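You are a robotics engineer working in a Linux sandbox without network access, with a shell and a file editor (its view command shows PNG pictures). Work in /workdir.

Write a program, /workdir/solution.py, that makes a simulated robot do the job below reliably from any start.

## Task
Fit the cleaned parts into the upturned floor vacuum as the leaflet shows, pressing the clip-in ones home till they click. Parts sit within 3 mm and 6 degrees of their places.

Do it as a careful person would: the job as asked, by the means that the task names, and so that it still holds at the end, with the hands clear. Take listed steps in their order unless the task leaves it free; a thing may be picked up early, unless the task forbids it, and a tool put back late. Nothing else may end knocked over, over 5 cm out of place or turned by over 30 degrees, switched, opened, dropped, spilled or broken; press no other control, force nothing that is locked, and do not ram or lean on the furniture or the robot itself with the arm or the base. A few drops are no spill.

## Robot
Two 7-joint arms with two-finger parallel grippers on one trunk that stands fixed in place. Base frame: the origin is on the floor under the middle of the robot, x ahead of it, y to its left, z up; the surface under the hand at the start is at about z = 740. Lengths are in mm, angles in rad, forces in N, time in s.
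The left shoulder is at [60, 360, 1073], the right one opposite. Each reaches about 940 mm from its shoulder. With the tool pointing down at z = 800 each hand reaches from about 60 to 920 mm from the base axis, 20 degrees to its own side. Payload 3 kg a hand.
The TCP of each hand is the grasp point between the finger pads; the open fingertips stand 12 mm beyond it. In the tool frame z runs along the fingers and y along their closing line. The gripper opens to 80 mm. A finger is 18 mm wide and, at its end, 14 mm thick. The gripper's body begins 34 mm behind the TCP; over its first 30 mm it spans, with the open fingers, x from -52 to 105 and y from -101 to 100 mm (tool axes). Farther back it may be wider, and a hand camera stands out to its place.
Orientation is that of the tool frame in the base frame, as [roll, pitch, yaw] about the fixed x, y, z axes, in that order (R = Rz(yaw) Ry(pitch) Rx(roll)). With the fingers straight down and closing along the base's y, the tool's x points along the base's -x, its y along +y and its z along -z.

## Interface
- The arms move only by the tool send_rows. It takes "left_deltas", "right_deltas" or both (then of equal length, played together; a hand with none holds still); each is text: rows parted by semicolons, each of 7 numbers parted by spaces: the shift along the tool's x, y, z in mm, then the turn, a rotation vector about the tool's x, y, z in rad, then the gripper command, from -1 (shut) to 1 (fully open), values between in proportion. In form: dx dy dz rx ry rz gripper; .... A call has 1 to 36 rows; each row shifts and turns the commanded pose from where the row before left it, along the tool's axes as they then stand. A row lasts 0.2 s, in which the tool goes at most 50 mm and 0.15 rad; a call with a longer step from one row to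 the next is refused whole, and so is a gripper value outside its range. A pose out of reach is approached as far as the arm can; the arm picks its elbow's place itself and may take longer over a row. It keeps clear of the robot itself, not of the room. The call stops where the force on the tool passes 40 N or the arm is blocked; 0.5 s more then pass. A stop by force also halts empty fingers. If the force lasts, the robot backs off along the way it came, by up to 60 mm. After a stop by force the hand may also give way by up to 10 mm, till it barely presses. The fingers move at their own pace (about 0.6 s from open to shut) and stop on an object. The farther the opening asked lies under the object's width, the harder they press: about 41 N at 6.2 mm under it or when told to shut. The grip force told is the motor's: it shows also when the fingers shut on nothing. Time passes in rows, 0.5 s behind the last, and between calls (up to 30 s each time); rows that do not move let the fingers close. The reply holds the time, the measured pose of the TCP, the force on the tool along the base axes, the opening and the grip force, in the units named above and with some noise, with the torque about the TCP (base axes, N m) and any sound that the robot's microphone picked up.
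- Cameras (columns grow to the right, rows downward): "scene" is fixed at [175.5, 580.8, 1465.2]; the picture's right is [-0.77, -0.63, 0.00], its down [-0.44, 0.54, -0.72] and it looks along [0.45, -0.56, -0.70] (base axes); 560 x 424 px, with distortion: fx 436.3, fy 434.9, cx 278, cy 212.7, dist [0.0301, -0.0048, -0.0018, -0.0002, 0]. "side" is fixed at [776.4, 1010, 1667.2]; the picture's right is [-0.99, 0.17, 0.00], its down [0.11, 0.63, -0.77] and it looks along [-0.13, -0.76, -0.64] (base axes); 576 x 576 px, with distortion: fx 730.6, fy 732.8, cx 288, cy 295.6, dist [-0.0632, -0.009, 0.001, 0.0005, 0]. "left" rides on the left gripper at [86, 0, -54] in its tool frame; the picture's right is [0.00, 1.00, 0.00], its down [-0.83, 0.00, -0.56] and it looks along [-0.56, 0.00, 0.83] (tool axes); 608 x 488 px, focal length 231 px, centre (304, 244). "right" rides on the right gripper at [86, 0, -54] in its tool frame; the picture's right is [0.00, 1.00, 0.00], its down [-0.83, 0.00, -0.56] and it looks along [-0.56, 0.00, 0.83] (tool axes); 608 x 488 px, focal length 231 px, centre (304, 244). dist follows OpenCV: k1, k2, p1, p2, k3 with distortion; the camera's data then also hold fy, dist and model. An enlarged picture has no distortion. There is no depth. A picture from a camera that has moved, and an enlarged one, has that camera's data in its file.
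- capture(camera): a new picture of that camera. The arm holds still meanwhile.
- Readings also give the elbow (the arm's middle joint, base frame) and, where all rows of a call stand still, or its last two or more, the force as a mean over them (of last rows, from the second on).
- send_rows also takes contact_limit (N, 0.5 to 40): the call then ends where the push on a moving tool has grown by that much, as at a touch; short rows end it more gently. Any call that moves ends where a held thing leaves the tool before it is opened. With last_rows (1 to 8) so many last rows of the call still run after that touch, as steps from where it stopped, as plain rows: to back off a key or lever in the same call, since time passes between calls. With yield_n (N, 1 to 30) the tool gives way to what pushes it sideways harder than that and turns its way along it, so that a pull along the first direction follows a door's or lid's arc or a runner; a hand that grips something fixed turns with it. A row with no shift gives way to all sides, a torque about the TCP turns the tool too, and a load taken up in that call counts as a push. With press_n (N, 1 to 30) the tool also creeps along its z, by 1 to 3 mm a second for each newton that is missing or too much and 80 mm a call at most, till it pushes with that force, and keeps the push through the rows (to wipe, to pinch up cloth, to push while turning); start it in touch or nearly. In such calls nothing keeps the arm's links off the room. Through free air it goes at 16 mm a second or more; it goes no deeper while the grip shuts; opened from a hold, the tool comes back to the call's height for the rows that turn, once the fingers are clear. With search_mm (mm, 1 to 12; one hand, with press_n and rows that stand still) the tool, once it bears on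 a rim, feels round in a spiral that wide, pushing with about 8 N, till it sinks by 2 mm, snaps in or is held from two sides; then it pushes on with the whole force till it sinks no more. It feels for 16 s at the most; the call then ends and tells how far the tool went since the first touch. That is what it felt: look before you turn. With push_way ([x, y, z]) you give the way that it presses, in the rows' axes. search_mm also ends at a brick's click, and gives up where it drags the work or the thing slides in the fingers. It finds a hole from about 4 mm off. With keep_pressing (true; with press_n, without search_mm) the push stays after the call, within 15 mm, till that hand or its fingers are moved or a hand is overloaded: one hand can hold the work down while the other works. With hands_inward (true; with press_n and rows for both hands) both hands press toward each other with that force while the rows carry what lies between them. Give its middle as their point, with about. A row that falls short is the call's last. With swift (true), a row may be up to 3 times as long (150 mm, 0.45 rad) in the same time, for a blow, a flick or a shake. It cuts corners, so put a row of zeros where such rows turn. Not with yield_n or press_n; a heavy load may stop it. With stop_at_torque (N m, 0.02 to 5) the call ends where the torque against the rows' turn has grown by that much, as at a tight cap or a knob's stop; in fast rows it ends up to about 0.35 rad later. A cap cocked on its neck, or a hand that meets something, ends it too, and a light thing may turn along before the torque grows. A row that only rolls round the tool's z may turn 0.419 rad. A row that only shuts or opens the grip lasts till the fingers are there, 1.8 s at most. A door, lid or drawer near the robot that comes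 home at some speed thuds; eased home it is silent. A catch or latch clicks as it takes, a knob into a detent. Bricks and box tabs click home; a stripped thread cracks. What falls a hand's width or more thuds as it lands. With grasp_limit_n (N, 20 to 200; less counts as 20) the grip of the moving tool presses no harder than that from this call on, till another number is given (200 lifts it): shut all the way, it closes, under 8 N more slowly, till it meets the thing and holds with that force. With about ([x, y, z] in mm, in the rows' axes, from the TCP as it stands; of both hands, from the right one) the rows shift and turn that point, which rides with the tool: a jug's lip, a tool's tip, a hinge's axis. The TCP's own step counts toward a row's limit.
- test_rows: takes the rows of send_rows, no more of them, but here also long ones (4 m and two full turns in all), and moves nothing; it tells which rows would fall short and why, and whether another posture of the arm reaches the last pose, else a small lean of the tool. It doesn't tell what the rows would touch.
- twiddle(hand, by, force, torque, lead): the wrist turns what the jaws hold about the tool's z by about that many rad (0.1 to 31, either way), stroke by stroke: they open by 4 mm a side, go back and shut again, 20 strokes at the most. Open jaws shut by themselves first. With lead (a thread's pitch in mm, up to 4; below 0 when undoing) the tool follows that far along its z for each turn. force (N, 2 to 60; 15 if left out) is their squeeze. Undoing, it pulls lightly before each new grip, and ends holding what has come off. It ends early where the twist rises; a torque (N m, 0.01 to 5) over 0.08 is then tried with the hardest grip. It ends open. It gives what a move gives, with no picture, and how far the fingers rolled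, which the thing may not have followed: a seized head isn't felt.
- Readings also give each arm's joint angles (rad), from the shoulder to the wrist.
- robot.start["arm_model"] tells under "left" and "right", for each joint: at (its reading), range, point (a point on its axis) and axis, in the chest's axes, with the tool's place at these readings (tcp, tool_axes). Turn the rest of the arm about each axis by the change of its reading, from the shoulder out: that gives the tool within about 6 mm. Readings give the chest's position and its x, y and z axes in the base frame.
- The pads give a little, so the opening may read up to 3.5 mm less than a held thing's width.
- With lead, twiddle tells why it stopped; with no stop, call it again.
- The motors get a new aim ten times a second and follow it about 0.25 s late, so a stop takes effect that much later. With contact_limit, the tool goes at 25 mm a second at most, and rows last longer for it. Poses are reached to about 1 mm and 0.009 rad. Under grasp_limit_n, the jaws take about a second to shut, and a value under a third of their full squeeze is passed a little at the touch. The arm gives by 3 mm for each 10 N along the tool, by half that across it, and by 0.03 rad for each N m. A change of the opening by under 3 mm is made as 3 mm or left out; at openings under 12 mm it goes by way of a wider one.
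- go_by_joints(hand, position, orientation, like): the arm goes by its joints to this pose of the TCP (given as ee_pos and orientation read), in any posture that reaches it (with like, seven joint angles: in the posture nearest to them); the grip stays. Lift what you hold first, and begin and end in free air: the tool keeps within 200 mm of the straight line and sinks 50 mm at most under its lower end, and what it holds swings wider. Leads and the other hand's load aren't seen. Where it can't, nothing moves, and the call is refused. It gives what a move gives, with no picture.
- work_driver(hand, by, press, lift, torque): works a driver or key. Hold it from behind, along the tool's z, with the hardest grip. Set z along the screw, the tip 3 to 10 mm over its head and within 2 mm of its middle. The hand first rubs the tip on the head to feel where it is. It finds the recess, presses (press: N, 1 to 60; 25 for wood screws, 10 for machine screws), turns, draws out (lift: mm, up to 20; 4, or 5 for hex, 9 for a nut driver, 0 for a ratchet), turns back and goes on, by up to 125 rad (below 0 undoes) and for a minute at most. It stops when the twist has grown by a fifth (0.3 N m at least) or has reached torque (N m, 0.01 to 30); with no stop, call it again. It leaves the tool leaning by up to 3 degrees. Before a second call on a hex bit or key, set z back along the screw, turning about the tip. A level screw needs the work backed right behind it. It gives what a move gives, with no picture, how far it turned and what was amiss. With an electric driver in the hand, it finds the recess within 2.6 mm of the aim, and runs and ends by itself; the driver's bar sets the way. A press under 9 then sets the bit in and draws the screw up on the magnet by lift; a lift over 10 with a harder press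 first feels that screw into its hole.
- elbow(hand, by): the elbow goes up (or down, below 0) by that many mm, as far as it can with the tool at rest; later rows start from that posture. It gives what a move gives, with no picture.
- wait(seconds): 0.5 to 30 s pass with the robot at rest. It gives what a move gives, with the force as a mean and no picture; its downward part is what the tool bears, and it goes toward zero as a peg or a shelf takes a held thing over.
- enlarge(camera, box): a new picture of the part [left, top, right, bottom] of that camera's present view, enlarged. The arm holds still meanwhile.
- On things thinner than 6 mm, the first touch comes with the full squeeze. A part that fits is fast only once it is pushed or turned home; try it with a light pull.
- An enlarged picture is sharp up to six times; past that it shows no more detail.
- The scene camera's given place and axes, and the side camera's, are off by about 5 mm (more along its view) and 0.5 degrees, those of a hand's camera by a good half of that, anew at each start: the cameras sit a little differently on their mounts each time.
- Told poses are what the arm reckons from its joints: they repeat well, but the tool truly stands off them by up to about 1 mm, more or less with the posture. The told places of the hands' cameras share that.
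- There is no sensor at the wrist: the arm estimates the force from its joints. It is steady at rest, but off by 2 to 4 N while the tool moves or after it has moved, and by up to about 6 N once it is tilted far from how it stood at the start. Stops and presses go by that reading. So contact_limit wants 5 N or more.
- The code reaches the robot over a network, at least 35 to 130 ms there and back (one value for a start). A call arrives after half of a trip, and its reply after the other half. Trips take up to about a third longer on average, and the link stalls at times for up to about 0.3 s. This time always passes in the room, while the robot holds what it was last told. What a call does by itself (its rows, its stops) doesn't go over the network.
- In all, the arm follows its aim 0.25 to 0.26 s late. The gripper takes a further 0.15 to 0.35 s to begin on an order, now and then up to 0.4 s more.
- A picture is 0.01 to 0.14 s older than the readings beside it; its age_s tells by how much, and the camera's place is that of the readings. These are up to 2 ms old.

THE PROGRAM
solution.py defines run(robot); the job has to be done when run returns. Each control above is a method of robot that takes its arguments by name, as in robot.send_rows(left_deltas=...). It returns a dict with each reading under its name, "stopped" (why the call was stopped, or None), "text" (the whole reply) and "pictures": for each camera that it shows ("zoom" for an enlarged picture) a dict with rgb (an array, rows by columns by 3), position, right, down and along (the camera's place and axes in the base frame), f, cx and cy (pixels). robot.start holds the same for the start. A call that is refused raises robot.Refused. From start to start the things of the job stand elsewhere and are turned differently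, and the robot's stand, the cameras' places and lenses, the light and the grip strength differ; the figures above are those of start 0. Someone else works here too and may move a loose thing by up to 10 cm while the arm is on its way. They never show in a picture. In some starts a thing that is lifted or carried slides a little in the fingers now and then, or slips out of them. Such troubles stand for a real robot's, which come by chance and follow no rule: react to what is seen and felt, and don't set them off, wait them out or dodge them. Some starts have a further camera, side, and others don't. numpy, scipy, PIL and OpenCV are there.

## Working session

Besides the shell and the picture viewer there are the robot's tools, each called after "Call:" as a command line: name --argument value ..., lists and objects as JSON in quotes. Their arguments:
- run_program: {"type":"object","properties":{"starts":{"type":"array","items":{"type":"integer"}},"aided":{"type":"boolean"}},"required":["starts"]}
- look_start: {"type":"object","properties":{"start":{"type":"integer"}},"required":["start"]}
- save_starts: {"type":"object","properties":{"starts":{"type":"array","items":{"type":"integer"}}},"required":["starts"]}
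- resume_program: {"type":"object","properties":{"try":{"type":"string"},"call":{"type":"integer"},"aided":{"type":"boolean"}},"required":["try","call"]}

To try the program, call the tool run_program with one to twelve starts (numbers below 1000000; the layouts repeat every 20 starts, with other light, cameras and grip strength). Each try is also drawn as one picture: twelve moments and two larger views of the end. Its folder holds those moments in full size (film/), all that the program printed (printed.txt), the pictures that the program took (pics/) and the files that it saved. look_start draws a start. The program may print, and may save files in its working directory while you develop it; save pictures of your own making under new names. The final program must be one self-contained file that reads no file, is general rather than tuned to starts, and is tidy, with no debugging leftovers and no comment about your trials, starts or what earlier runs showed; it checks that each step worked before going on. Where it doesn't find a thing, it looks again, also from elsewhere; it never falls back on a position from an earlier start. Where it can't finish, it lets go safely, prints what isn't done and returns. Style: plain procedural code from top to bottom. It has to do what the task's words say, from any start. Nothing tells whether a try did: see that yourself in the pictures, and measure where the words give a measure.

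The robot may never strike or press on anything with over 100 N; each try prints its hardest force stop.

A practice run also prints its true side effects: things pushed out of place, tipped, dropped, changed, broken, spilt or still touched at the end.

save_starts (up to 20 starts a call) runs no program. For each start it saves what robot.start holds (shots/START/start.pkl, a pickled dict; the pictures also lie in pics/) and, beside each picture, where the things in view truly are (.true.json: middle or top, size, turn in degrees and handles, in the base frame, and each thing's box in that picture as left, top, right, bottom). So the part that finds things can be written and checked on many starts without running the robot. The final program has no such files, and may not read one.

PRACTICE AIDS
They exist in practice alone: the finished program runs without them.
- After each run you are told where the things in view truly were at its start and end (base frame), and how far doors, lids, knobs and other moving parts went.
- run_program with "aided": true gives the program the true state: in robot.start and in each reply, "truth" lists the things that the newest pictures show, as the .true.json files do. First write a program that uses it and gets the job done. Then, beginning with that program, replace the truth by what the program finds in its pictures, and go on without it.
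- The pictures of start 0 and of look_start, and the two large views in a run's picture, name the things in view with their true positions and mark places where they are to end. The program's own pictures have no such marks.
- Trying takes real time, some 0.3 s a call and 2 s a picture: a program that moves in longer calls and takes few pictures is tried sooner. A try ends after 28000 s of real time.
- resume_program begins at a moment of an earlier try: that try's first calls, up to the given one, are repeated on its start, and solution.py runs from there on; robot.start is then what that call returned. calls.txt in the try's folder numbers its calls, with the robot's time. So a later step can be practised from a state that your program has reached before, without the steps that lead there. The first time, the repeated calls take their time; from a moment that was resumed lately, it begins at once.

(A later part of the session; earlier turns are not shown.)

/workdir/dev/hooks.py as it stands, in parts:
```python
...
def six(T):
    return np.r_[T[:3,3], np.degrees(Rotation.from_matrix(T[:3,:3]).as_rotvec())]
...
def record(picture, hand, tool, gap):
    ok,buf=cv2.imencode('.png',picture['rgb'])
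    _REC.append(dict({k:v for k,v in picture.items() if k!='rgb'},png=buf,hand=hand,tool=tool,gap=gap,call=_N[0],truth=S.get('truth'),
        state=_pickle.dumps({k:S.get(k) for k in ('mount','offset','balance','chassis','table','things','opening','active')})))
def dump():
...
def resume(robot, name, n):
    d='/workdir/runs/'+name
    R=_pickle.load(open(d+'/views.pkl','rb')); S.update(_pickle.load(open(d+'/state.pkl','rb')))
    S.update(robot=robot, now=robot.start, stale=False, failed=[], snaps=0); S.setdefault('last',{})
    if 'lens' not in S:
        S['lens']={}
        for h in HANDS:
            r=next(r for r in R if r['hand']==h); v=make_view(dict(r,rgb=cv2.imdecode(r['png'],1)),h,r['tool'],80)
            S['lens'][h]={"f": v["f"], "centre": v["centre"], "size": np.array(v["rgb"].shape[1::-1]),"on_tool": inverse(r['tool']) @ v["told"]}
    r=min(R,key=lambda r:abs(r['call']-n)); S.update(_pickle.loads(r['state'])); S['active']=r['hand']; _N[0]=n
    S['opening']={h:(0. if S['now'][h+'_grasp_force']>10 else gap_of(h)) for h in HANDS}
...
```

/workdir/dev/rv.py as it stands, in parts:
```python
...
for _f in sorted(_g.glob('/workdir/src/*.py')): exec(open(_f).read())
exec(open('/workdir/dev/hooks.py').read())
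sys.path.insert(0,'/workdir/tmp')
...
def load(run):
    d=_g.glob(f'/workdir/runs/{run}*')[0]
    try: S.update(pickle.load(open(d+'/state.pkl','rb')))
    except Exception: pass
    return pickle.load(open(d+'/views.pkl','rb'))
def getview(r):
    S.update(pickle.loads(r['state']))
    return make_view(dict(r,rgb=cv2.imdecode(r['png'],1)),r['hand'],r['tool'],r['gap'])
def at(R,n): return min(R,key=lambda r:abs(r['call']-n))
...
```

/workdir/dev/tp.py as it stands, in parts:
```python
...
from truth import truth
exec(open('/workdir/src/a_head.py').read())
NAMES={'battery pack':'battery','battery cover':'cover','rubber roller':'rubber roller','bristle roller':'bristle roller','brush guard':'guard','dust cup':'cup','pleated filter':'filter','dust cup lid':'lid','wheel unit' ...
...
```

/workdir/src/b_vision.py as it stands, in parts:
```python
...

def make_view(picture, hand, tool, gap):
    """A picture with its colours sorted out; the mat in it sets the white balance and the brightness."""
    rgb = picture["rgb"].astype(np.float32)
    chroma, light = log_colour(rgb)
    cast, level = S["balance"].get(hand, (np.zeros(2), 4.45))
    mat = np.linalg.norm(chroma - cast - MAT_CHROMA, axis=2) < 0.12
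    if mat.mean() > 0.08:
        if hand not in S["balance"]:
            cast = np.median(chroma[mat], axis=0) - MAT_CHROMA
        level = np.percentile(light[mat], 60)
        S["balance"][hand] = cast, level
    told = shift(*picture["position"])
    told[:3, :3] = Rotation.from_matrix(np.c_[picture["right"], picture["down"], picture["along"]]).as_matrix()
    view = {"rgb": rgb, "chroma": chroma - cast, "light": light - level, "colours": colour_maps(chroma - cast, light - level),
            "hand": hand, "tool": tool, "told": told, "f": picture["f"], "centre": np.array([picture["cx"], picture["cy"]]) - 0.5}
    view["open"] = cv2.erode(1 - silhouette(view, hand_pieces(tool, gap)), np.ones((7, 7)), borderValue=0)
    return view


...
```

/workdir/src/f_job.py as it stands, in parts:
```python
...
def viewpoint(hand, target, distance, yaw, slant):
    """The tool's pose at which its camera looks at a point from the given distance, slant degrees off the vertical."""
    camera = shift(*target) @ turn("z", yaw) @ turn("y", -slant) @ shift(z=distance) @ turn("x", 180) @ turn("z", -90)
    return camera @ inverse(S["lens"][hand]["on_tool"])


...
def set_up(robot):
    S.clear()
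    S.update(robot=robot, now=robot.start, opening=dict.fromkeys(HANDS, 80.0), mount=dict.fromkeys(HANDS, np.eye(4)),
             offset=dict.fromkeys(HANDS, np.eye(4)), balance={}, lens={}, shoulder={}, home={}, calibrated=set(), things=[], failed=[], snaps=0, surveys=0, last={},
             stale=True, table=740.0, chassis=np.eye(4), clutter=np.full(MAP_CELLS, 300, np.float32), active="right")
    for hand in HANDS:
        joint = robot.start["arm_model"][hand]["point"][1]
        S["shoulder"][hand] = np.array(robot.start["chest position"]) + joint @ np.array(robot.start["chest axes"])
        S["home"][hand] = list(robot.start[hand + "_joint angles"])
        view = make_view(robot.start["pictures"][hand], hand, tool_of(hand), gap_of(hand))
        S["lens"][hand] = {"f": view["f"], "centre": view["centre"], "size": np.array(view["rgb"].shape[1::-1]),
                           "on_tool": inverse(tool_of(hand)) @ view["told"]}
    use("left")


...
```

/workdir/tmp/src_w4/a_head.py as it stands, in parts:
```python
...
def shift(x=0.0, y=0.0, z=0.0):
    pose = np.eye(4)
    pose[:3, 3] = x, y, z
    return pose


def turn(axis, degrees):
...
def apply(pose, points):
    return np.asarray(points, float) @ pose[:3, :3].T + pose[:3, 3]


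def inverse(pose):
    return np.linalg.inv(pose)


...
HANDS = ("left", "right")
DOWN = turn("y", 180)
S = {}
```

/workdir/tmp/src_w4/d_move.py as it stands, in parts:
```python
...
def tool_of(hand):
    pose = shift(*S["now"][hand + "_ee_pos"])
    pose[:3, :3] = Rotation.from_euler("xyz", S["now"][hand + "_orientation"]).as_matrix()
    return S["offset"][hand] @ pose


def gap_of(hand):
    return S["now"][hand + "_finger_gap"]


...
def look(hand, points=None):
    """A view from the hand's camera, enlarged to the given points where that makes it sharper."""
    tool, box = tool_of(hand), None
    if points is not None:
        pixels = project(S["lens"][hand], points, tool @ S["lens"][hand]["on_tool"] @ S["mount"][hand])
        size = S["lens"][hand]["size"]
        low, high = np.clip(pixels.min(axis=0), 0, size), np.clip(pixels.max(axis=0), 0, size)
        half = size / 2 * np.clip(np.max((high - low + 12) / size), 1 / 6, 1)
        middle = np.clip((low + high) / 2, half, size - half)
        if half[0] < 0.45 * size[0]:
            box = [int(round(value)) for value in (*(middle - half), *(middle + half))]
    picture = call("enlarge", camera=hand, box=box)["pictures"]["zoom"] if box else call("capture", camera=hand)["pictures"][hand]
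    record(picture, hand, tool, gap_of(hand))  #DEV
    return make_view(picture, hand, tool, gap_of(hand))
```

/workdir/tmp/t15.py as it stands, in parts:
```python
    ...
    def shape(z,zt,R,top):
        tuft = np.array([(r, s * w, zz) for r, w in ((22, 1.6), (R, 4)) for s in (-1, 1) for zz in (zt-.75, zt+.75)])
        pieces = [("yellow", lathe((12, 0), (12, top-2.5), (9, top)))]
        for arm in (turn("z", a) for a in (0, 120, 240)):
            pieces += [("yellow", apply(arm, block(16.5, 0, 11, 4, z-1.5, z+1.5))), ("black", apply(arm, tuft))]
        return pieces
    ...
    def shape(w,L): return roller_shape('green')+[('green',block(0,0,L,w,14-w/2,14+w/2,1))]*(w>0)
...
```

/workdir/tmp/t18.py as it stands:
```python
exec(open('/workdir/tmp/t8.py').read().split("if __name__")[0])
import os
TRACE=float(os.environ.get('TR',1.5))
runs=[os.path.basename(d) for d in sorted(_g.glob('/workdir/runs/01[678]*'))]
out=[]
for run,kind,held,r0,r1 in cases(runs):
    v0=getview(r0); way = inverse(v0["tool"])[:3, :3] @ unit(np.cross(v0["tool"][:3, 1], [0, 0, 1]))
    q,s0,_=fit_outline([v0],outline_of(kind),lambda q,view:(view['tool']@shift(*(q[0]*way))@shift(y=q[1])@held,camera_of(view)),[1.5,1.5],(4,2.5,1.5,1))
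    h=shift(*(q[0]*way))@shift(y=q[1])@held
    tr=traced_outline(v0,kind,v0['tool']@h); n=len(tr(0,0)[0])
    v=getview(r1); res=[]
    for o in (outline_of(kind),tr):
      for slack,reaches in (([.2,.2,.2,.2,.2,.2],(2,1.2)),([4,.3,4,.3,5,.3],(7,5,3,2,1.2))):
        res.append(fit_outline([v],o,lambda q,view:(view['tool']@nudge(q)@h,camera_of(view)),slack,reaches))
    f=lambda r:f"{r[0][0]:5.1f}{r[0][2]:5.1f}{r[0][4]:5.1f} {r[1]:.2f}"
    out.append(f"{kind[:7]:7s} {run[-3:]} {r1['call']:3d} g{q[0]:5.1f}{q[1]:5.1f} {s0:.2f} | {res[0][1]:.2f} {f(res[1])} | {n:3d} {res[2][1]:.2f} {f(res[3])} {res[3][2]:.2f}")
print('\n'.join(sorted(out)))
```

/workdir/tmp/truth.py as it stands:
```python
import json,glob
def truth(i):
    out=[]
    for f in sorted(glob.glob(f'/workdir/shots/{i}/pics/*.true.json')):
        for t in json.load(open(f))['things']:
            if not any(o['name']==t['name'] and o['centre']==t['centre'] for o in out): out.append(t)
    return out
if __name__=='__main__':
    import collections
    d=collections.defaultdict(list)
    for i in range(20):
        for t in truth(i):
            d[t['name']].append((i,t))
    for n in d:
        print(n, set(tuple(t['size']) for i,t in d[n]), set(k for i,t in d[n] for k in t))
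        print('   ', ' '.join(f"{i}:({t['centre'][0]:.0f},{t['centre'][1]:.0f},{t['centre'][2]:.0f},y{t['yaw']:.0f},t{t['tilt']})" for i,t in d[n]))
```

```bash
cd /workdir && cat > tmp/t19.py <<'E'
exec(open('/workdir/dev/rv.py').read())
for run in ['018_start104','018_start118','018_start103']:
  R=load(run)
  for h in HANDS: print(run,h,S['lens'][h]['on_tool'][:3,3].round(2), six(S['offset'][h]).round(2))
  for h in HANDS:
   for r in [r for r in R if r['hand']==h][:22:(1 if run.endswith('104') else 3)]:
    S.update(pickle.loads(r['state']))
    told=shift(*r['position']); told[:3,:3]=Rotation.from_matrix(np.c_[r['right'],r['down'],r['along']]).as_matrix()
    tool=inverse(S['offset'][h])@r['tool']
    d=told[:3,3]-apply(tool,[86,0,-54])
    print(r['call'],h,round(r['f']),tool[:3,3].round(),six(tool@DOWN)[3:].round(),'base',d.round(2),'tool',(d@tool[:3,:3]).round(2))
E
OMP_NUM_THREADS=1 python3 tmp/t19.py
```

```text
018_start104 left [ 86.1   0.3 -54.4] [ 0.04  1.67  1.1   0.09 -0.08 -0.07]
018_start104 right [ 87.4   0.1 -54.6] [-0. -0.  0.  0.  0. -0.]
5 left 231 [ 389.  420. 1057.] [-0. 22.  0.] base [-0.01  0.53  0.32] tool [ 0.12  0.53 -0.29]
8 left 231 [ 376.  180. 1056.] [ 0. 23. -0.] base [0.25 0.36 0.4 ] tool [-0.07  0.36 -0.46]
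11 left 231 [ 572.  270. 1068.] [ 0. 13. -0.] base [-0.02  0.04  0.17] tool [ 0.05  0.04 -0.17]
14 left 231 [ 710.  110. 1077.] [0. 6. 0.] base [-0.24  0.34 -0.02] tool [0.23 0.34 0.04]
17 left 231 [ 731.  380. 1078.] [-0.  5. -0.] base [-0.19  0.11  0.2 ] tool [ 0.21  0.1  -0.19]
20 left 231 [ 549.  539. 1067.] [ 0. 14. -0.] base [0.06 0.14 0.18] tool [-0.01  0.14 -0.19]
57 left 569 [398.  28. 969.] [ -5. -13. -44.] base [-0.08  0.9   0.19] tool [ 0.62  0.58 -0.34]
60 left 332 [492. -42. 911.] [   4.    3. -104.] base [-0.11  0.32  0.35] tool [ 0.3  -0.19 -0.33]
63 left 512 [ 473.  -46. 1019.] [  7.  17. -44.] base [-0.12  0.14 -0.08] tool [0.15 0.02 0.14]
66 left 332 [470. -65. 911.] [-1.  4. 15.] base [-0.25  0.33  0.24] tool [ 0.17  0.39 -0.23]
76 left 1358 [ 378.  237. 1056.] [-0. 23. -0.] base [-0.15  0.11  0.49] tool [ 0.33  0.11 -0.39]
161 left 427 [457. 197. 968.] [  6.  30. -22.] base [-0.15  0.43  0.47] tool [ 0.49  0.34 -0.25]
164 left 454 [440. 265. 961.] [  3.   3. -97.] base [-0.24  0.24  0.14] tool [ 0.22 -0.27 -0.12]
167 left 478 [355. 239. 951.] [ -1.  -4. -22.] base [-0.31  0.19  0.27] tool [ 0.34  0.06 -0.29]
170 left 454 [398. 161. 961.] [-2.  4. 53.] base [-0.22  0.4   0.31] tool [-0.17  0.42 -0.32]
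192 left 427 [455. 197. 968.] [  6.  30. -22.] base [-0.04  0.39  0.57] tool [ 0.45  0.34 -0.4 ]
195 left 454 [437. 266. 961.] [  4.   3. -97.] base [0.14 0.47 0.24] tool [ 0.5   0.08 -0.2 ]
198 left 478 [354. 239. 951.] [ -1.  -3. -22.] base [0.02 0.3  0.28] tool [ 0.08  0.29 -0.28]
201 left 453 [396. 162. 961.] [-2.  4. 53.] base [-0.33 -0.02 -0.02] tool [0.21 0.26 0.03]
207 left 371 [431. 141. 818.] [ 11.  12. -87.] base [0.07 0.63 0.31] tool [ 0.68  0.09 -0.14]
214 left 314 [429. 206. 762.] [ 11.  12. -87.] base [0.23 0.81 0.24] tool [ 0.83  0.27 -0.02]
218 left 314 [516. -62. 841.] [ 12.  12. -89.] base [ 0.25  0.42 -0.03] tool [0.4  0.25 0.14]
25 right 231 [ 390. -420. 1056.] [-0. 23.  0.] base [-1.25  0.01  0.59] tool [ 1.38  0.01 -0.06]
28 right 231 [ 380. -180. 1056.] [-0. 23.  0.] base [-1.65 -0.09  0.39] tool [ 1.67 -0.09  0.28]
31 right 231 [ 573. -271. 1066.] [ 0. 13. -0.] base [-1.52  0.09  0.47] tool [ 1.59  0.09 -0.11]
34 right 231 [ 710. -109. 1076.] [-0.  6.  0.] base [-1.53 -0.03  0.99] tool [ 1.63 -0.03 -0.82]
37 right 231 [ 734. -381. 1078.] [0. 5. 0.] base [-1.32  0.19  0.54] tool [ 1.35  0.21 -0.43]
40 right 231 [ 550. -539. 1066.] [ 0. 14. -0.] base [-1.29 -0.03  0.82] tool [ 1.45 -0.03 -0.49]
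43 right 568 [ 386. -132.  967.] [  4. -13.  35.] base [-1.7   0.07  1.  ] tool [ 1.08  1.03 -1.29]
46 right 331 [473. -53. 909.] [  1.   4. -25.] base [-1.33  0.22  0.97] tool [ 1.36 -0.36 -0.87]
49 right 512 [ 472.  -72. 1017.] [-6. 18. 35.] base [-1.34 -0.09  1.09] tool [ 1.43  0.7  -0.67]
52 right 333 [490. -78. 911.] [-4.  3. 95.] base [-1.08  0.26  0.71] tool [-0.3   1.04 -0.74]
71 right 1374 [ 743. -358. 1080.] [-0.  4. -0.] base [-1.69 -0.12  0.51] tool [ 1.72 -0.12 -0.38]
84 right 751 [ 561. -333.  817.] [ 12.  11. -92.] base [-1.31  0.4   0.77] tool [ 0.52 -1.33 -0.66]
91 right 687 [ 563. -267.  766.] [ 12.  12. -92.] base [-1.07  0.29  0.68] tool [ 0.4  -1.09 -0.59]
95 right 685 [424. -58. 844.] [-12.  11.  89.] base [-1.11 -0.03  0.54] tool [ 0.17  1.11 -0.52]
96 right 231 [424. -58. 844.] [-12.  11.  89.] base [-1.11 -0.03  0.34] tool [ 0.12  1.11 -0.33]
114 right 918 [ 548. -471.  866.] [ 11.  12. -84.] base [-1.32  0.14  0.77] tool [ 0.45 -1.3  -0.68]
121 right 678 [ 542. -406.  761.] [ 11.  12. -85.] base [-1.37  0.36  0.81] tool [ 0.67 -1.33 -0.66]
125 right 678 [425. -58. 842.] [-12.  12.  89.] base [-1.45 -0.08  0.61] tool [ 0.24  1.44 -0.57]
126 right 231 [425. -58. 842.] [-12.  12.  89.] base [-1.45 -0.08  0.61] tool [ 0.24  1.44 -0.57]
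147 right 391 [430. 256. 836.] [ 0.  0. 93.] base [-1.09 -0.16  0.91] tool [ 0.1   1.1  -0.91]
154 right 390 [431. 207. 762.] [ 0. -0. 93.] base [-1.03 -0.03  0.6 ] tool [-0.02  1.04 -0.6 ]
178 right 377 [425. 276. 822.] [-12.  11.  92.] base [-1.22 -0.32  0.71] tool [ 0.43  1.24 -0.63]
018_start118 left [ 86.    -0.33 -54.2 ] [0.79 1.19 0.14 0.03 0.02 0.01]
018_start118 right [ 85.1    0.53 -54.5 ] [ 0.  0.  0. -0.  0.  0.]
5 left 231 [ 388.  420. 1056.] [-0. 23. -0.] base [ 0.06 -0.31  0.58] tool [ 0.16 -0.31 -0.56]
14 left 231 [ 710.  111. 1078.] [-0.  6.  0.] base [-0.28 -0.25  0.3 ] tool [ 0.31 -0.25 -0.27]
57 left 566 [473. 189. 968.] [ -3. -14. -22.] base [-0.3  -0.14 -0.02] tool [ 0.22 -0.24 -0.04]
66 left 330 [575. 131. 911.] [-1.  4. 37.] base [-0.   -0.38  0.37] tool [ 0.26 -0.3  -0.35]
152 left 326 [495. 392. 763.] [-10.  13.  77.] base [-0.13 -0.22  0.13] tool [ 0.27  0.07 -0.06]
223 left 431 [605. 129. 969.] [  6.  30. -22.] base [-0.26 -0.17  0.17] tool [ 0.23 -0.26 -0.06]
232 left 460 [543.  94. 962.] [-2.  4. 52.] base [ 0.09 -0.32  0.32] tool [ 0.22 -0.27 -0.3 ]
241 left 231 [ 534.  305. 1065.] [-0. 15. -0.] base [ 0.13 -0.13  0.23] tool [-0.06 -0.13 -0.26]
25 right 231 [ 387. -421. 1057.] [-0. 23.  0.] base [0.76 0.44 0.78] tool [-0.41  0.44 -1.02]
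34 right 231 [ 709. -110. 1078.] [0. 6. 0.] base [0.67 0.55 0.38] tool [-0.62  0.55 -0.45]
43 right 566 [493.  49. 969.] [  5. -13.  43.] base [0.41 0.37 0.49] tool [-0.65 -0.02 -0.34]
52 right 332 [591. 119. 914.] [ -4.   3. 103.] base [ 1.27 -0.01  0.64] tool [ 0.35 -1.24 -0.62]
87 right 793 [ 629. -272.  765.] [-5. 15. 40.] base [0.81 0.28 0.39] tool [-0.67 -0.31 -0.58]
110 right 720 [ 583. -171.  827.] [   0.    0. -175.] base [1.   0.39 0.64] tool [ 1.03 -0.3  -0.64]
122 right 231 [525. 142. 841.] [ 0. -1. 91.] base [1.04 0.23 0.39] tool [-0.22 -1.05 -0.38]
195 right 474 [583. 139. 843.] [ 12. -12.  89.] base [0.52 0.13 0.73] tool [-0.31 -0.52 -0.67]
018_start103 left [ 85.7   0.2 -54.3] [-0.61  1.32  0.68  0.06  0.    0.05]
018_start103 right [ 86.6    1.02 -54.3 ] [ 0.  0.  0.  0.  0. -0.]
5 left 231 [ 388.  420. 1057.] [ 0. 22. -0.] base [0.23 0.17 0.2 ] tool [-0.13  0.17 -0.27]
14 left 231 [ 709.  109. 1078.] [0. 6. 0.] base [-0.16  0.15 -0.44] tool [0.11 0.15 0.45]
57 left 568 [314. 165. 968.] [ -5. -13. -37.] base [-0.18  0.03 -0.02] tool [ 0.16 -0.08 -0.02]
66 left 331 [398.  81. 910.] [-1.  4. 22.] base [-0.01 -0.35  0.22] tool [ 0.16 -0.32 -0.21]
82 left 728 [607.   7. 762.] [  0.   0. 179.] base [0.42 0.48 0.  ] tool [ 0.41 -0.49 -0.  ]
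105 left 722 [ 549. -260.  838.] [-11. -13. -81.] base [0.15 0.4  0.01] tool [ 0.35  0.21 -0.11]
117 left 231 [418.  24. 840.] [ 24.  -0. 178.] base [ 0.09 -0.22  0.11] tool [ 0.06  0.22 -0.13]
150 left 335 [417. 111. 842.] [-0. 15. -0.] base [0.42 0.42 0.48] tool [-0.29  0.42 -0.57]
25 right 231 [ 389. -421. 1056.] [-0. 23.  0.] base [-1.08  0.85  0.61] tool [ 1.23  0.85 -0.14]
34 right 231 [ 711. -111. 1076.] [-0.  6. -0.] base [-0.93  0.29  0.38] tool [ 0.97  0.28 -0.28]
43 right 566 [339. -13. 966.] [  6. -13.  51.] base [-0.99  0.45  0.59] tool [ 0.12  1.05 -0.64]
52 right 330 [425.  71. 912.] [ -4.   3. 111.] base [-0.57  0.38  0.42] tool [-0.53  0.4  -0.45]
193 right 437 [417.  80. 842.] [ 23.  -0. 178.] base [-0.29  0.98  0.62] tool [-0.44 -0.98 -0.52]
395 right 522 [418. 172. 822.] [ -4.   2. 178.] base [-0.27  0.71  0.6 ] tool [-0.27 -0.69 -0.62]
408 right 519 [415. 174. 847.] [ 0.  0. -0.] base [-0.62  0.76  0.56] tool [ 0.63  0.75 -0.55]
561 right 603 [ 591. -247.  790.] [-0.  0. -1.] base [-0.79  0.84  0.8 ] tool [ 0.8   0.82 -0.8 ]
```

```bash
cd /workdir && python3 - <<'E'
p='src/b_vision.py'; s=open(p).read()
s=s.replace('def make_view(picture, hand, tool, gap):','def make_view(picture, hand, gap):')
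s=s.replace('''    view = {"rgb": rgb, "chroma"''','''    tool = S["offset"][hand] @ told @ inverse(CAMERA_ON_TOOL)
    view = {"rgb": rgb, "chroma"''')
open(p,'w').write(s)
p='src/a_head.py'; s=open(p).read()
s=s.replace('''DOWN = turn("y", 180)
''','''DOWN = turn("y", 180)
CAMERA_ON_TOOL = shift(86, 0, -54) @ turn("y", -CAMANGLE) @ turn("z", 90)
''')
open(p,'w').write(s)
E
python3 - <<'E'
import pickle,numpy as np,glob
from scipy.spatial.transform import Rotation as Ro
for i in range(20):
    st=pickle.load(open(f'/workdir/shots/{i}/start.pkl','rb'))
    for h in ('left','right'):
        p=st['pictures'][h]; R=Ro.from_euler('xyz',st[h+'_orientation']).as_matrix()
        C=np.c_[p['right'],p['down'],p['along']]
        M=R.T@C
        print(i,h,(R.T@(np.array(p['position'])-st[h+'_ee_pos'])).round(1),np.degrees(np.arctan2(-M[0,2],M[2,2])).round(2),M[:,0].round(3),p['f'],p['cx'],p['cy'],end=' | ')
    print()
E
```

```text
0 left [ 86.   -0.2 -54.1] 34.17 [-0.     1.     0.001] 230.9 304.0 244.0 | 0 right [ 85.4   0.4 -54.3] 34.23 [0.    1.    0.001] 230.9 304.0 244.0 | 
1 left [ 86.5  -0.2 -54.1] 34.24 [ 0.     1.    -0.001] 230.9 304.0 244.0 | 1 right [ 85.6  -1.1 -54.3] 34.25 [-0.001  1.    -0.001] 230.9 304.0 244.0 | 
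2 left [ 86.3  -0.1 -54.3] 34.26 [ 0.  1. -0.] 230.9 304.0 244.0 | 2 right [ 86.5  -0.5 -54.4] 34.23 [-0.     1.     0.001] 230.9 304.0 244.0 | 
3 left [ 86.3  -0.2 -54. ] 34.24 [-0.001  1.    -0.   ] 230.9 304.0 244.0 | 3 right [ 86.9  -0.1 -54.4] 34.24 [-0.002  1.     0.001] 230.9 304.0 244.0 | 
4 left [ 86.3  -0.2 -53.9] 34.25 [-0.001  1.    -0.   ] 230.9 304.0 244.0 | 4 right [ 85.4  -0.2 -54.5] 34.21 [ 0.001  1.    -0.002] 230.9 304.0 244.0 | 
5 left [ 86.   -0.  -54.1] 34.11 [-0.001  1.    -0.001] 230.9 304.0 244.0 | 5 right [ 86.2   1.  -54.7] 34.18 [ 0.     1.    -0.001] 230.9 304.0 244.0 | 
6 left [ 85.9   0.5 -53.9] 34.27 [-0.001  1.    -0.   ] 230.9 304.0 244.0 | 6 right [ 87.4   0.  -54.7] 34.24 [-0.  1.  0.] 230.9 304.0 244.0 | 
7 left [ 86.4  -0.1 -53.9] 34.19 [ 0.001  1.    -0.   ] 230.9 304.0 244.0 | 7 right [ 85.7  -0.7 -54.7] 34.18 [0.001 1.    0.   ] 230.9 304.0 244.0 | 
8 left [ 86.2  -0.2 -54.2] 34.2 [0.001 1.    0.002] 230.9 304.0 244.0 | 8 right [ 85.3   0.2 -54.4] 34.2 [0.002 1.    0.001] 230.9 304.0 244.0 | 
9 left [ 86.   -0.2 -54.4] 34.22 [-0.001  1.    -0.002] 230.9 304.0 244.0 | 9 right [ 86.4   1.2 -54.7] 34.29 [ 0.     1.    -0.001] 230.9 304.0 244.0 | 
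10 left [ 86.1   0.4 -54.1] 34.17 [-0.002  1.    -0.   ] 230.9 304.0 244.0 | 10 right [ 87.   -0.2 -54.5] 34.2 [-0.001  1.     0.   ] 230.9 304.0 244.0 | 
11 left [ 85.9   0.3 -54.2] 34.21 [0.    1.    0.001] 230.9 304.0 244.0 | 11 right [ 87.2   0.1 -54.4] 34.24 [0.001 1.    0.001] 230.9 304.0 244.0 | 
12 left [ 86.1  -0.1 -54.4] 34.12 [-0.001  1.     0.   ] 230.9 304.0 244.0 | 12 right [ 85.6  -0.5 -54.5] 34.2 [0.    1.    0.002] 230.9 304.0 244.0 | 
13 left [ 86.6   0.3 -53.8] 34.34 [0.    1.    0.001] 230.9 304.0 244.0 | 13 right [ 87.4  -1.2 -54.7] 34.31 [0.001 1.    0.001] 230.9 304.0 244.0 | 
14 left [ 86.3  -0.3 -54.4] 34.17 [ 0.001  1.    -0.001] 230.9 304.0 244.0 | 14 right [ 85.3  -0.3 -54.6] 34.21 [ 0.001  1.    -0.001] 230.9 304.0 244.0 | 
15 left [ 86.2   0.2 -54. ] 34.19 [-0.001  1.    -0.001] 230.9 304.0 244.0 | 15 right [ 86.4   1.  -54.6] 34.16 [ 0.     1.    -0.001] 230.9 304.0 244.0 | 
16 left [ 86.   -0.1 -54.3] 34.28 [0.001 1.    0.   ] 230.9 304.0 244.0 | 16 right [ 86.5   1.4 -54.6] 34.27 [0.002 1.    0.001] 230.9 304.0 244.0 | 
17 left [ 86.2  -0.2 -54.3] 34.15 [0.001 1.    0.001] 230.9 304.0 244.0 | 17 right [ 87.1   0.2 -54.6] 34.16 [-0.  1.  0.] 230.9 304.0 244.0 | 
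18 left [ 86.   -0.2 -54.2] 34.16 [ 0.001  1.    -0.001] 230.9 304.0 244.0 | 18 right [ 86.5  -1.3 -54.5] 34.22 [0.001 1.    0.   ] 230.9 304.0 244.0 | 
19 left [ 85.9  -0.  -54.4] 34.29 [-0.002  1.    -0.001] 230.9 304.0 244.0 | 19 right [ 86.    1.2 -54.5] 34.27 [-0.002  1.    -0.001] 230.9 304.0 244.0 | 
```

```bash
cd /workdir && python3 - <<'E'
def sub(p,*pairs):
    s=open(p).read()
    for a,b in pairs:
        assert a in s,(p,a)
        s=s.replace(a,b)
    open(p,'w').write(s)
sub('src/a_head.py',('-CAMANGLE','-34.22'))
sub('src/d_move.py',('''pose = shift(*S["now"][hand + "_ee_pos"])''','''pose = shift(*(S["now"][hand + "_ee_pos"] + S["bias"][hand]))'''),
 ('S["lens"][hand]["on_tool"]','CAMERA_ON_TOOL'),
 ('''    record(picture, hand, tool, gap_of(hand))  #DEV
    return make_view(picture, hand, tool, gap_of(hand))''','''    record(picture, hand, tool, gap_of(hand))  #DEV
    view = make_view(picture, hand, gap_of(hand))
    # The told places of tool and camera disagree by a millimetre or so; all is reckoned from the camera's.
    S["bias"][hand] = S["bias"][hand] + 0.4 * (view["tool"] - tool_of(hand))[:3, 3]
    return view'''))
sub('src/f_job.py',('S["lens"][hand]["on_tool"]','CAMERA_ON_TOOL'),
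 ('''make_view(robot.start["pictures"][hand], hand, tool_of(hand), gap_of(hand))''','''make_view(robot.start["pictures"][hand], hand, gap_of(hand))'''),
 ('''"size": np.array(view["rgb"].shape[1::-1]),
                           "on_tool": inverse(tool_of(hand)) @ view["told"]}''','''"size": np.array(view["rgb"].shape[1::-1])}'''),
 ('balance={}, ','bias=dict.fromkeys(HANDS, np.zeros(3)), balance={}, '))
sub('dev/rv.py',("r['hand'],r['tool'],r['gap'])","r['hand'],r['gap'])"))
sub('dev/hooks.py',("('mount','offset',","('mount','bias','offset',"),("S.setdefault('last',{})","S.setdefault('last',{}); S.setdefault('bias',dict.fromkeys(HANDS,np.zeros(3)))"))
E
OMP_NUM_THREADS=1 python3 tmp/t18.py | grep -v "^brush   t[67]"
```

```text
battery 103  86 g  0.4  0.2 1.00 | 0.85  -0.5  0.4 -0.2 0.82 | 117 0.85  -0.2  0.1  0.0 0.85 0.64
battery 104  95 g  0.0  0.2 1.00 | 1.00  -0.8  1.0 -0.4 1.00 | 125 1.00  -0.2  0.8 -1.3 1.00 1.00
battery 105  88 g  0.5 -0.2 0.76 | 0.83  -0.5  0.6  0.4 0.82 |  92 0.86  -0.1  0.2 -0.2 0.86 0.29
battery 118  91 g -1.1  0.4 0.94 | 1.00  -0.8  0.5 -0.2 1.00 | 129 1.00  -0.1 -0.3  0.3 1.00 1.00
battery t41  88 g -0.7 -0.2 1.00 | 1.00  -0.6  0.5 -0.0 1.00 | 120 0.99  -0.1  0.2 -0.2 1.00 1.00
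battery t42  93 g  0.4  0.2 0.74 | 1.00  -0.2 -0.1  0.2 1.00 |  98 1.00  -0.0 -0.1 -0.1 0.99 0.97
battery t66  88 g -0.4  0.1 0.76 | 0.76   0.6 -1.0 -0.8 0.97 | 118 0.99  -0.2 -0.1  0.1 0.99 0.98
battery t70  83 g  0.4  0.1 0.79 | 0.99  -0.2 -0.0  0.1 0.99 |  51 0.98  -0.4  0.2 -0.0 1.00 1.00
battery t73 201 g  0.6 -0.1 0.62 | 0.99  -0.3  0.3 -0.1 0.98 |  75 1.00  -0.2  0.3 -0.1 1.00 1.00
battery t78  89 g  0.5  0.0 0.72 | 0.99  -0.7  0.4  0.3 1.00 | 111 1.00  -0.0  0.0  0.2 1.00 1.00
bristle 103 193 g -1.4  0.2 0.93 | 0.51   0.4  0.8  0.9 0.55 | 168 0.55   0.1 -0.0  0.0 0.54 0.24
bristle 104 316 g  0.2 -0.0 0.71 | 0.50  -0.2  0.1  1.1 0.47 | 154 0.69  -0.2  0.6  0.4 0.67 0.46
bristle 105 190 g  0.2 -0.4 0.66 | 0.54  -0.0 -0.4  0.3 0.51 | 125 0.70  -0.1  0.1  0.4 0.67 0.45
bristle 118 195 g -0.1  0.1 0.80 | 0.32   1.9  1.0  0.7 0.50 | 165 0.46  -0.2  1.2  0.4 0.55 0.15
bristle t41 188 g -0.7 -0.3 0.78 | 0.61  -0.7  0.3  0.6 0.62 | 133 0.68  -0.4  0.2  0.1 0.68 0.46
bristle t42 371 g -0.2 -1.1 0.48 | 0.65   1.7 -1.1  0.2 0.65 | 133 0.76  -0.4  0.2  0.3 0.76 0.67
bristle t66 193 g -0.5 -0.5 0.50 | 0.46   1.6 -1.7 -0.7 0.55 | 133 0.92   0.1 -0.2 -0.1 0.93 0.72
bristle t73 305 g  1.2 -0.1 0.67 | 0.66  -0.1  0.4  0.0 0.65 | 139 0.78   0.0  0.0  0.0 0.77 0.50
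bristle t78 193 g  0.1 -0.4 0.71 | 0.55   0.1 -0.0  0.3 0.57 | 192 0.76   0.0  0.1  0.0 0.78 0.20
brush   103 775 g  0.4  0.2 0.99 | 1.00  -0.6  0.4 -0.6 1.00 |  75 0.99  -0.1  0.0 -0.2 0.99 0.96
brush   103 810 g  0.6  0.0 0.81 | 0.92  -1.5  1.0  0.3 0.93 |  77 0.99  -0.3  0.3 -0.1 0.97 0.95
brush   104 662 g -1.2 -0.0 0.95 | 0.89  -0.7  0.6 -0.3 0.88 |  73 0.90  -0.0 -0.1 -0.2 0.90 0.34
brush   104 692 g  0.8  0.1 0.98 | 0.57  -0.3  0.6  1.3 0.57 | 110 0.55   0.2 -0.2 -0.1 0.55 0.23
brush   105 603 g -0.5 -0.1 0.99 | 0.77   0.2 -0.3 -0.1 0.77 | 159 0.78  -0.0  0.0  0.0 0.78 0.38
brush   105 636 g -0.2 -0.0 0.97 | 0.80  -0.8  0.5  0.2 0.82 |  72 0.81  -0.1  0.0 -0.3 0.82 0.25
brush   t41 559 g -0.8 -0.2 0.97 | 0.92  -0.7  0.6 -0.1 0.95 | 153 0.95  -0.0 -0.0 -0.0 0.95 0.87
brush   t41 632 g -0.7  0.0 0.85 | 0.89  -0.9  1.0  0.0 0.91 |  82 0.98  -0.2  0.1 -0.3 0.96 0.92
brush   t42 915 g  0.4  0.2 0.82 | 0.97  -0.6  0.4 -0.5 0.96 |  63 1.00   0.0 -0.1 -0.1 0.98 0.91
brush   t42 948 g  1.1  0.4 0.91 | 0.90  -0.9  0.6 -0.2 0.91 |  83 0.95  -0.1  0.0 -0.2 0.95 0.93
caster  103 719 g  0.1  0.2 0.66 | 0.71  -0.5  0.2  1.5 0.83 |  42 0.79  -0.5  0.2  0.1 0.81 0.69
caster  103 742 g -0.3  0.2 0.77 | 0.71   3.9 -0.4  0.5 0.42 |  56 0.73   4.0 -0.2  0.4 0.36 0.22
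caster  104 628 g  1.1  0.0 0.71 | 0.89   3.1  1.8  0.2 0.47 |  48 0.92  -0.1  0.1 -0.2 0.92 0.83
caster  105 542 g -0.3 -0.0 0.94 | 1.00  -0.2  0.3  0.0 1.00 |  27 0.96  -0.0 -0.0  0.0 0.96 0.92
caster  105 567 g  0.2  0.1 0.55 | 0.71  -0.4  0.4 -0.2 0.75 |  34 0.88  -0.1  0.1 -0.1 0.88 0.85
caster  t41 500 g -0.0  0.0 0.76 | 0.48  -1.9 -1.6 -0.2 0.47 |  45 0.82  -1.6 -1.9 -0.1 0.20 0.28
caster  t41 526 g -0.8 -0.2 0.61 | 0.77  -0.1  0.1 -0.3 0.74 |  52 0.29   0.8  0.3  0.9 0.31 0.22
caster  t42 793 g -0.1 -0.0 0.90 | 0.87  -0.2  0.1  0.2 0.87 |  32 0.94  -0.0 -0.0  0.0 0.94 0.92
caster  t42 874 g  0.8 -0.0 0.74 | 0.70   3.3 -0.2  0.6 0.38 |  49 0.49  -0.4  0.4  0.1 0.49 0.49
caster  t78 444 g  0.9  0.4 0.63 | 0.53   0.5  0.6  0.6 0.78 |  46 0.88   0.7  0.3  1.4 0.76 0.48
caster  t78 466 g -0.1  0.2 0.73 | 0.84   0.1 -0.1 -0.1 0.86 |  50 0.92  -0.0  0.1 -0.2 0.92 0.92
caster  t78 549 g  1.6 -0.3 0.49 | 0.63   0.2 -0.1  0.1 0.60 |  52 0.73  -0.1  0.1  0.9 0.82 0.81
cover   103 116 g -0.5  0.2 0.96 | 0.70  -1.1  0.6 -0.1 0.69 | 120 0.72  -0.3 -0.1  0.2 0.72 0.19
cover   104 125 g  0.2 -0.1 1.00 | 0.46  -0.6  0.8  0.0 0.46 | 127 0.45  -0.1  0.1 -0.0 0.46 0.26
cover   105 118 g  0.6 -0.3 1.00 | 0.99  -0.5  0.4  0.2 0.98 | 127 0.99  -0.1  0.1  0.0 0.99 0.98
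cover   118 121 g  1.0  0.2 1.00 | 0.90  -0.3  0.4  0.2 0.92 | 125 0.90   0.0  0.0  0.0 0.91 0.79
cover   t41 118 g -0.3 -0.1 1.00 | 0.93  -0.4  0.5 -0.1 0.93 | 128 0.93  -0.1  0.1  0.0 0.93 0.86
cover   t42 125 g  0.5 -0.0 1.00 | 0.00  -0.1  4.7  0.3 0.91 | 118 0.00   0.1  4.5  0.3 0.89 0.66
cover   t42 183 g  0.1 -0.0 0.99 | 0.87   0.1 -0.1 -0.0 0.88 | 115 0.86  -0.0  0.1 -0.0 0.86 0.74
cover   t66 119 g  1.2 -0.5 0.84 | 0.73   1.5 -1.3  0.0 0.78 | 149 0.76   0.1  0.1 -0.1 0.74 0.53
cover   t70 115 g -0.7 -0.1 1.00 | 0.73  -0.7  0.7  0.0 0.72 | 129 0.73  -0.2  0.1 -0.0 0.73 0.41
cover   t73 231 g  1.0  0.0 1.00 | 0.95  -0.4  0.4 -0.0 0.95 | 125 0.95   0.0 -0.0  0.0 0.95 0.89
cover   t78 119 g -0.6 -0.1 1.00 | 0.82   1.3 -0.1 -0.4 0.72 | 125 0.82   1.4 -0.2 -0.5 0.73 0.47
cup     103 284 g  0.4  0.2 0.93 | 1.00  -0.1 -0.1  0.4 1.00 | 271 1.00  -0.1 -0.1  0.3 1.00 1.00
cup     104 386 g  0.6  0.3 0.67 | 0.97  -0.3  0.7  0.1 0.97 | 325 0.99  -0.1 -0.0 -0.3 0.99 0.96
cup     105 260 g -0.1 -0.6 0.99 | 1.00   0.1 -0.2  0.3 1.00 | 308 1.00  -0.0 -0.0 -0.1 1.00 0.98
cup     t41 260 g  0.3 -0.2 1.00 | 1.00   0.3  0.1 -0.3 1.00 | 314 1.00   0.0 -0.1  0.1 1.00 1.00
cup     t42 444 g  0.8  0.3 0.88 | 1.00   0.0 -0.0  0.3 1.00 | 290 0.99   0.0  0.0  0.3 0.99 0.92
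cup     t66 265 g -0.0 -0.1 0.86 | 0.98  -0.2  0.3  0.1 0.98 | 276 1.00   0.1 -0.0  0.0 1.00 1.00
cup     t73 423 g  2.6 -0.9 0.65 | 0.72   1.3 -1.2 -0.2 0.98 | 212 0.98  -0.2  0.1  0.2 0.97 0.84
cup     t78 267 g  0.5  0.2 1.00 | 1.00  -0.2  0.1  0.4 0.99 | 311 1.00  -0.1 -0.0  0.3 1.00 1.00
filter  103 314 g  0.4  0.2 1.00 | 0.99   0.4 -0.2 -0.1 0.99 | 124 0.99   0.1 -0.1 -0.0 0.99 0.97
filter  104 416 g -0.2  0.0 1.00 | 0.98  -0.0 -0.2  0.4 0.92 | 127 0.98   0.1 -0.1  0.1 0.94 0.56
filter  105 293 g -1.1 -0.1 1.00 | 0.99  -0.0  0.1 -0.1 0.99 | 114 1.00   0.0 -0.1  0.2 1.00 1.00
filter  t41 290 g  0.3 -0.1 0.94 | 0.98   0.2 -0.4  0.3 0.98 | 125 0.94   0.1 -0.0  0.0 0.89 0.51
filter  t42 480 g  0.1  0.1 1.00 | 0.94   0.5 -0.5  0.0 0.92 | 126 0.94   0.1 -0.1 -0.1 0.93 0.83
filter  t66 295 g -0.4 -0.1 1.00 | 0.98   0.0 -0.1  0.4 0.97 | 125 0.98   0.0 -0.0  0.0 0.98 0.96
filter  t73 453 g  2.1 -0.1 1.00 | 0.99   0.8 -0.9  0.3 0.99 | 125 0.99   0.1 -0.1 -0.1 1.00 1.00
filter  t78 297 g  0.3 -0.0 1.00 | 0.99   2.5 -2.2 -2.6 0.73 | 124 0.98   0.2 -0.1 -0.1 0.94 0.85
guard   103 251 g  0.2  0.7 0.95 | 0.88   0.1 -0.2  0.2 0.88 | 642 0.92  -0.1  0.2  0.1 0.92 0.67
guard   104 353 g  0.6  0.1 0.86 | 0.91  -0.3  0.5  0.6 0.96 | 573 0.93  -0.0  0.2  0.1 0.92 0.63
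guard   105 227 g  0.0 -0.3 0.89 | 0.90  -0.1  0.4 -0.1 0.92 | 558 0.92  -0.1  0.3 -0.1 0.92 0.67
guard   t41 227 g -0.1 -0.6 0.92 | 0.90   0.0  0.2  0.2 0.93 | 598 0.91  -0.0  0.2 -0.0 0.92 0.64
guard   t42 411 g  0.1  0.1 0.90 | 0.29  -1.5  6.5 -0.6 0.96 | 598 0.32  -1.4  6.2 -0.9 0.97 0.80
guard   t66 232 g  0.5 -0.3 0.67 | 0.78   0.2 -0.4 -0.0 0.75 | 532 1.00   0.1 -0.0  0.1 1.00 0.98
guard   t73 344 g  1.6 -0.1 0.67 | 0.84   0.0 -1.1  0.1 0.84 | 497 0.99  -0.1  0.2  0.0 0.99 0.93
guard   t78 234 g  0.4  0.2 0.79 | 0.83  -0.2  0.8  0.1 0.87 | 545 0.99  -0.1  0.0  0.0 0.99 0.97
lid     103 344 g  0.7  0.2 0.91 | 0.97   0.0 -0.0 -0.1 0.97 | 184 0.98  -0.1  0.3 -0.3 0.98 0.92
lid     103 399 g -0.6 -0.1 0.75 | 0.91  -0.3  0.2 -0.3 0.94 | 213 0.99  -0.1  0.2 -0.3 0.99 0.92
lid     104 448 g  0.6  0.2 1.00 | 0.97   0.2  0.9 -0.4 0.97 | 177 0.82   0.4  0.6 -0.1 0.94 0.81
lid     105 326 g  0.4 -0.4 1.00 | 0.93   0.3 -0.7 -0.3 0.92 | 227 0.93   0.1 -0.2 -0.4 0.93 0.76
lid     t41 320 g  0.3 -0.1 0.99 | 0.78   0.0  0.3  0.5 0.96 | 185 0.80  -0.1  0.2  0.1 0.80 0.34
lid     t42 510 g  0.2  0.1 1.00 | 0.18  -1.2  3.5 -0.2 0.83 | 235 0.35  -1.1  3.3 -0.2 0.82 0.31
lid     t66 325 g -0.5 -0.2 1.00 | 0.97  -0.1  0.2 -0.1 0.98 | 231 0.98   0.0  0.1 -0.2 0.98 0.91
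lid     t73 483 g  1.6 -0.2 1.00 | 0.78   1.3  0.4  0.3 0.88 | 178 0.77   1.1  0.7 -0.2 0.90 0.72
lid     t78 327 g  0.2  0.1 1.00 | 0.95  -0.2  0.3 -0.5 0.95 | 183 0.95  -0.2  0.4 -0.1 0.94 0.80
rubber  103 150 g -0.3  0.2 0.95 | 0.92   0.1 -0.2  0.5 0.91 | 205 0.95  -0.1  0.2  0.2 0.94 0.74
rubber  104 218 g  0.5 -0.0 0.93 | 0.88  -0.1  0.5  0.5 0.87 | 210 0.92  -0.1  0.5  0.2 0.91 0.65
rubber  105 153 g  0.5 -0.4 0.99 | 0.94  -0.2  0.6  0.1 0.94 | 201 0.95  -0.1  0.5  0.3 0.95 0.66
rubber  118 156 g  0.2 -0.2 0.92 | 0.90  -0.1  0.4  0.2 0.89 | 203 0.97  -0.1  0.4  0.3 0.97 0.71
rubber  t41 151 g  1.1  0.1 0.95 | 0.67   0.0  0.0  0.0 0.68 | 212 0.69   0.0  0.1 -0.0 0.70 0.42
rubber  t42 334 g  0.7  0.1 0.94 | 0.73   0.5  0.9  0.4 0.57 | 192 0.76   0.7  0.4 -0.2 0.61 0.03
rubber  t66 154 g -0.4 -0.1 0.99 | 0.89  -0.0  0.2  0.2 0.89 | 211 0.91  -0.0  0.3  0.3 0.91 0.69
rubber  t70 148 g -0.6  0.2 0.92 | 0.49   0.0  0.5  0.3 0.47 | 187 0.55  -0.0  0.3  0.2 0.55 0.02
rubber  t70 235 g -0.2  0.3 0.93 | 0.92  -0.0  0.3  0.4 0.91 | 194 0.98  -0.2  0.8  0.7 0.98 0.87
rubber  t73 266 g  1.6 -0.1 0.99 | 0.96  -0.1  0.2  0.5 0.96 | 212 0.96  -0.1  0.5  0.3 0.96 0.75
rubber  t78 154 g  0.2 -0.0 0.97 | 0.94  -0.2  0.7  0.3 0.93 | 206 0.96  -0.1  0.4  0.4 0.96 0.73
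wheel   103 440 g -0.4  0.4 0.80 | 0.79   0.4 -0.3 -0.2 0.80 | 141 0.99   0.0  0.0 -0.1 0.99 0.92
wheel   103 463 g -0.1  0.2 0.54 | 1.00  -0.3 -0.6  0.7 1.00 | 100 0.96  -0.2 -0.3  0.4 1.00 1.00
wheel   103 485 g  0.2  0.3 0.93 | 0.46   0.7 -1.1 -0.4 0.56 | 136 0.59   0.3 -0.1  0.1 0.59 0.24
wheel   103 518 g  0.9  0.7 0.80 | 0.26   0.5  3.0 -0.3 0.93 | 140 0.27   0.2  3.4 -0.1 1.00 1.00
wheel   103 541 g  0.4  0.3 0.63 | 1.00  -0.3 -0.0  0.4 1.00 |  96 0.97  -0.0 -0.3  0.3 1.00 1.00
wheel   103 565 g  0.7  0.0 1.00 | 0.76   0.6 -0.1 -1.2 0.77 | 135 0.76   1.0 -0.4 -0.1 0.68 0.16
wheel   104 493 g  0.6  0.3 0.65 | 0.80   0.4 -0.4  0.8 0.74 |  92 0.93  -0.2  0.2  0.2 0.92 0.51
wheel   104 515 g  0.5 -0.1 0.99 | 0.47   0.2  0.3  0.7 0.46 | 136 0.56   0.5  0.3  0.3 0.47 0.02
wheel   104 548 g  1.4  0.3 0.96 | 0.85   1.2 -0.9 -0.7 0.86 | 138 0.84   0.0 -0.1  0.0 0.84 0.68
wheel   104 570 g  0.5  0.5 0.69 | 0.73   0.3 -0.1  0.3 0.75 |  95 0.91  -0.6  0.6  1.0 0.91 0.84
wheel   104 592 g  0.9 -0.1 0.94 | 0.54  -0.1  0.3  0.2 0.65 | 135 0.55   0.1 -0.1 -0.1 0.69 0.17
wheel   105 359 g  0.1 -0.3 0.79 | 0.85   0.3 -0.5 -0.0 0.84 | 123 1.00  -0.1 -0.0  0.0 0.99 0.96
wheel   105 383 g  0.1 -0.3 0.54 | 0.98  -0.3 -0.7  0.4 0.98 | 110 0.85  -0.3 -0.4  0.4 0.76 0.70
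wheel   105 406 g  0.8 -0.3 0.88 | 0.57   0.6 -0.7 -0.6 0.56 | 133 0.58   0.6 -0.3  0.3 0.57 0.21
wheel   105 440 g  0.6  0.1 0.77 | 0.90  -0.0 -0.3  0.6 0.88 | 105 0.94  -0.1 -0.0  0.1 0.95 0.90
wheel   105 463 g -0.1 -0.4 0.58 | 0.96  -0.2 -0.6  0.5 0.97 | 117 0.75  -0.2 -0.4  0.3 0.84 0.80
wheel   105 485 g  0.9 -0.2 0.90 | 0.79   0.8 -0.7  0.4 0.81 | 108 0.84  -0.1  0.1  0.1 0.84 0.21
wheel   t41 363 g  0.2 -0.0 0.90 | 0.80   0.8 -0.7 -0.9 0.79 | 136 0.96  -0.0  0.1  0.0 0.96 0.85
wheel   t41 385 g  0.3 -0.4 0.96 | 0.41  -0.0  0.7 -0.0 0.42 | 135 0.42   0.1 -0.1 -0.2 0.48 0.04
wheel   t41 418 g  0.2 -0.1 0.88 | 0.86   0.4 -0.3 -0.0 0.85 | 137 1.00  -0.1  0.1  0.1 1.00 1.00
wheel   t41 442 g  0.1 -0.2 0.65 | 1.00  -0.4 -0.2  0.2 1.00 | 109 0.96  -0.2 -0.3  0.2 0.96 0.89
wheel   t41 464 g  0.5  0.0 0.76 | 0.39   0.2  0.0  0.3 0.39 | 106 0.41  -0.1  0.1 -0.0 0.50 0.05
wheel   t42 544 g  0.5  0.3 0.95 | 0.72   0.4 -0.1 -0.3 0.70 | 119 0.72  -0.2  0.1  0.1 0.74 0.31
wheel   t42 577 g  0.1 -0.6 0.75 | 0.88  -0.0 -0.1 -0.0 0.90 | 133 0.92  -0.0 -0.0 -0.0 0.92 0.89
wheel   t42 655 g  0.3 -0.0 0.83 | 0.60   0.2 -0.0 -0.5 0.61 | 175 0.69   0.0 -0.1  0.1 0.69 0.46
wheel   t42 678 g -0.0 -0.1 0.54 | 0.75   0.0 -0.2  0.2 0.74 | 108 0.62  -0.5 -0.1  0.4 0.72 0.66
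wheel   t42 760 g  0.8 -0.2 1.00 | 0.72   0.3 -0.8 -0.5 0.76 | 132 0.78   0.2 -0.2 -0.2 0.79 0.31
wheel   t66 367 g  1.0 -0.2 0.80 | 0.79   1.1 -0.5 -0.8 0.84 | 177 0.99   0.1 -0.1  0.2 0.99 0.95
wheel   t66 389 g -0.8 -0.1 0.41 | 0.64  -0.2 -0.9  0.9 1.00 | 103 0.81  -0.1  0.0  0.5 0.86 0.81
wheel   t66 411 g  0.5 -0.1 0.85 | 0.57   0.4 -0.1 -0.1 0.58 | 137 0.59   0.6 -0.9 -0.7 0.73 0.20
wheel   t73 525 g  2.0 -0.1 0.88 | 0.62  -0.3  0.2  0.4 0.62 | 114 0.68  -0.2  0.1  0.5 0.68 0.50
wheel   t73 661 g  2.2  0.0 0.83 | 0.63   0.7 -1.3 -0.5 0.73 | 125 0.79  -0.1  0.0  0.1 0.79 0.24
wheel   t78 361 g -0.1  0.0 0.53 | 0.97   0.2 -0.4  0.2 0.97 | 119 0.76  -0.1 -0.1  0.2 0.82 0.74
wheel   t78 384 g  0.7 -0.1 0.99 | 0.52   0.2  0.4  0.1 0.50 | 130 0.52   0.2  0.2  0.3 0.51 0.07
```

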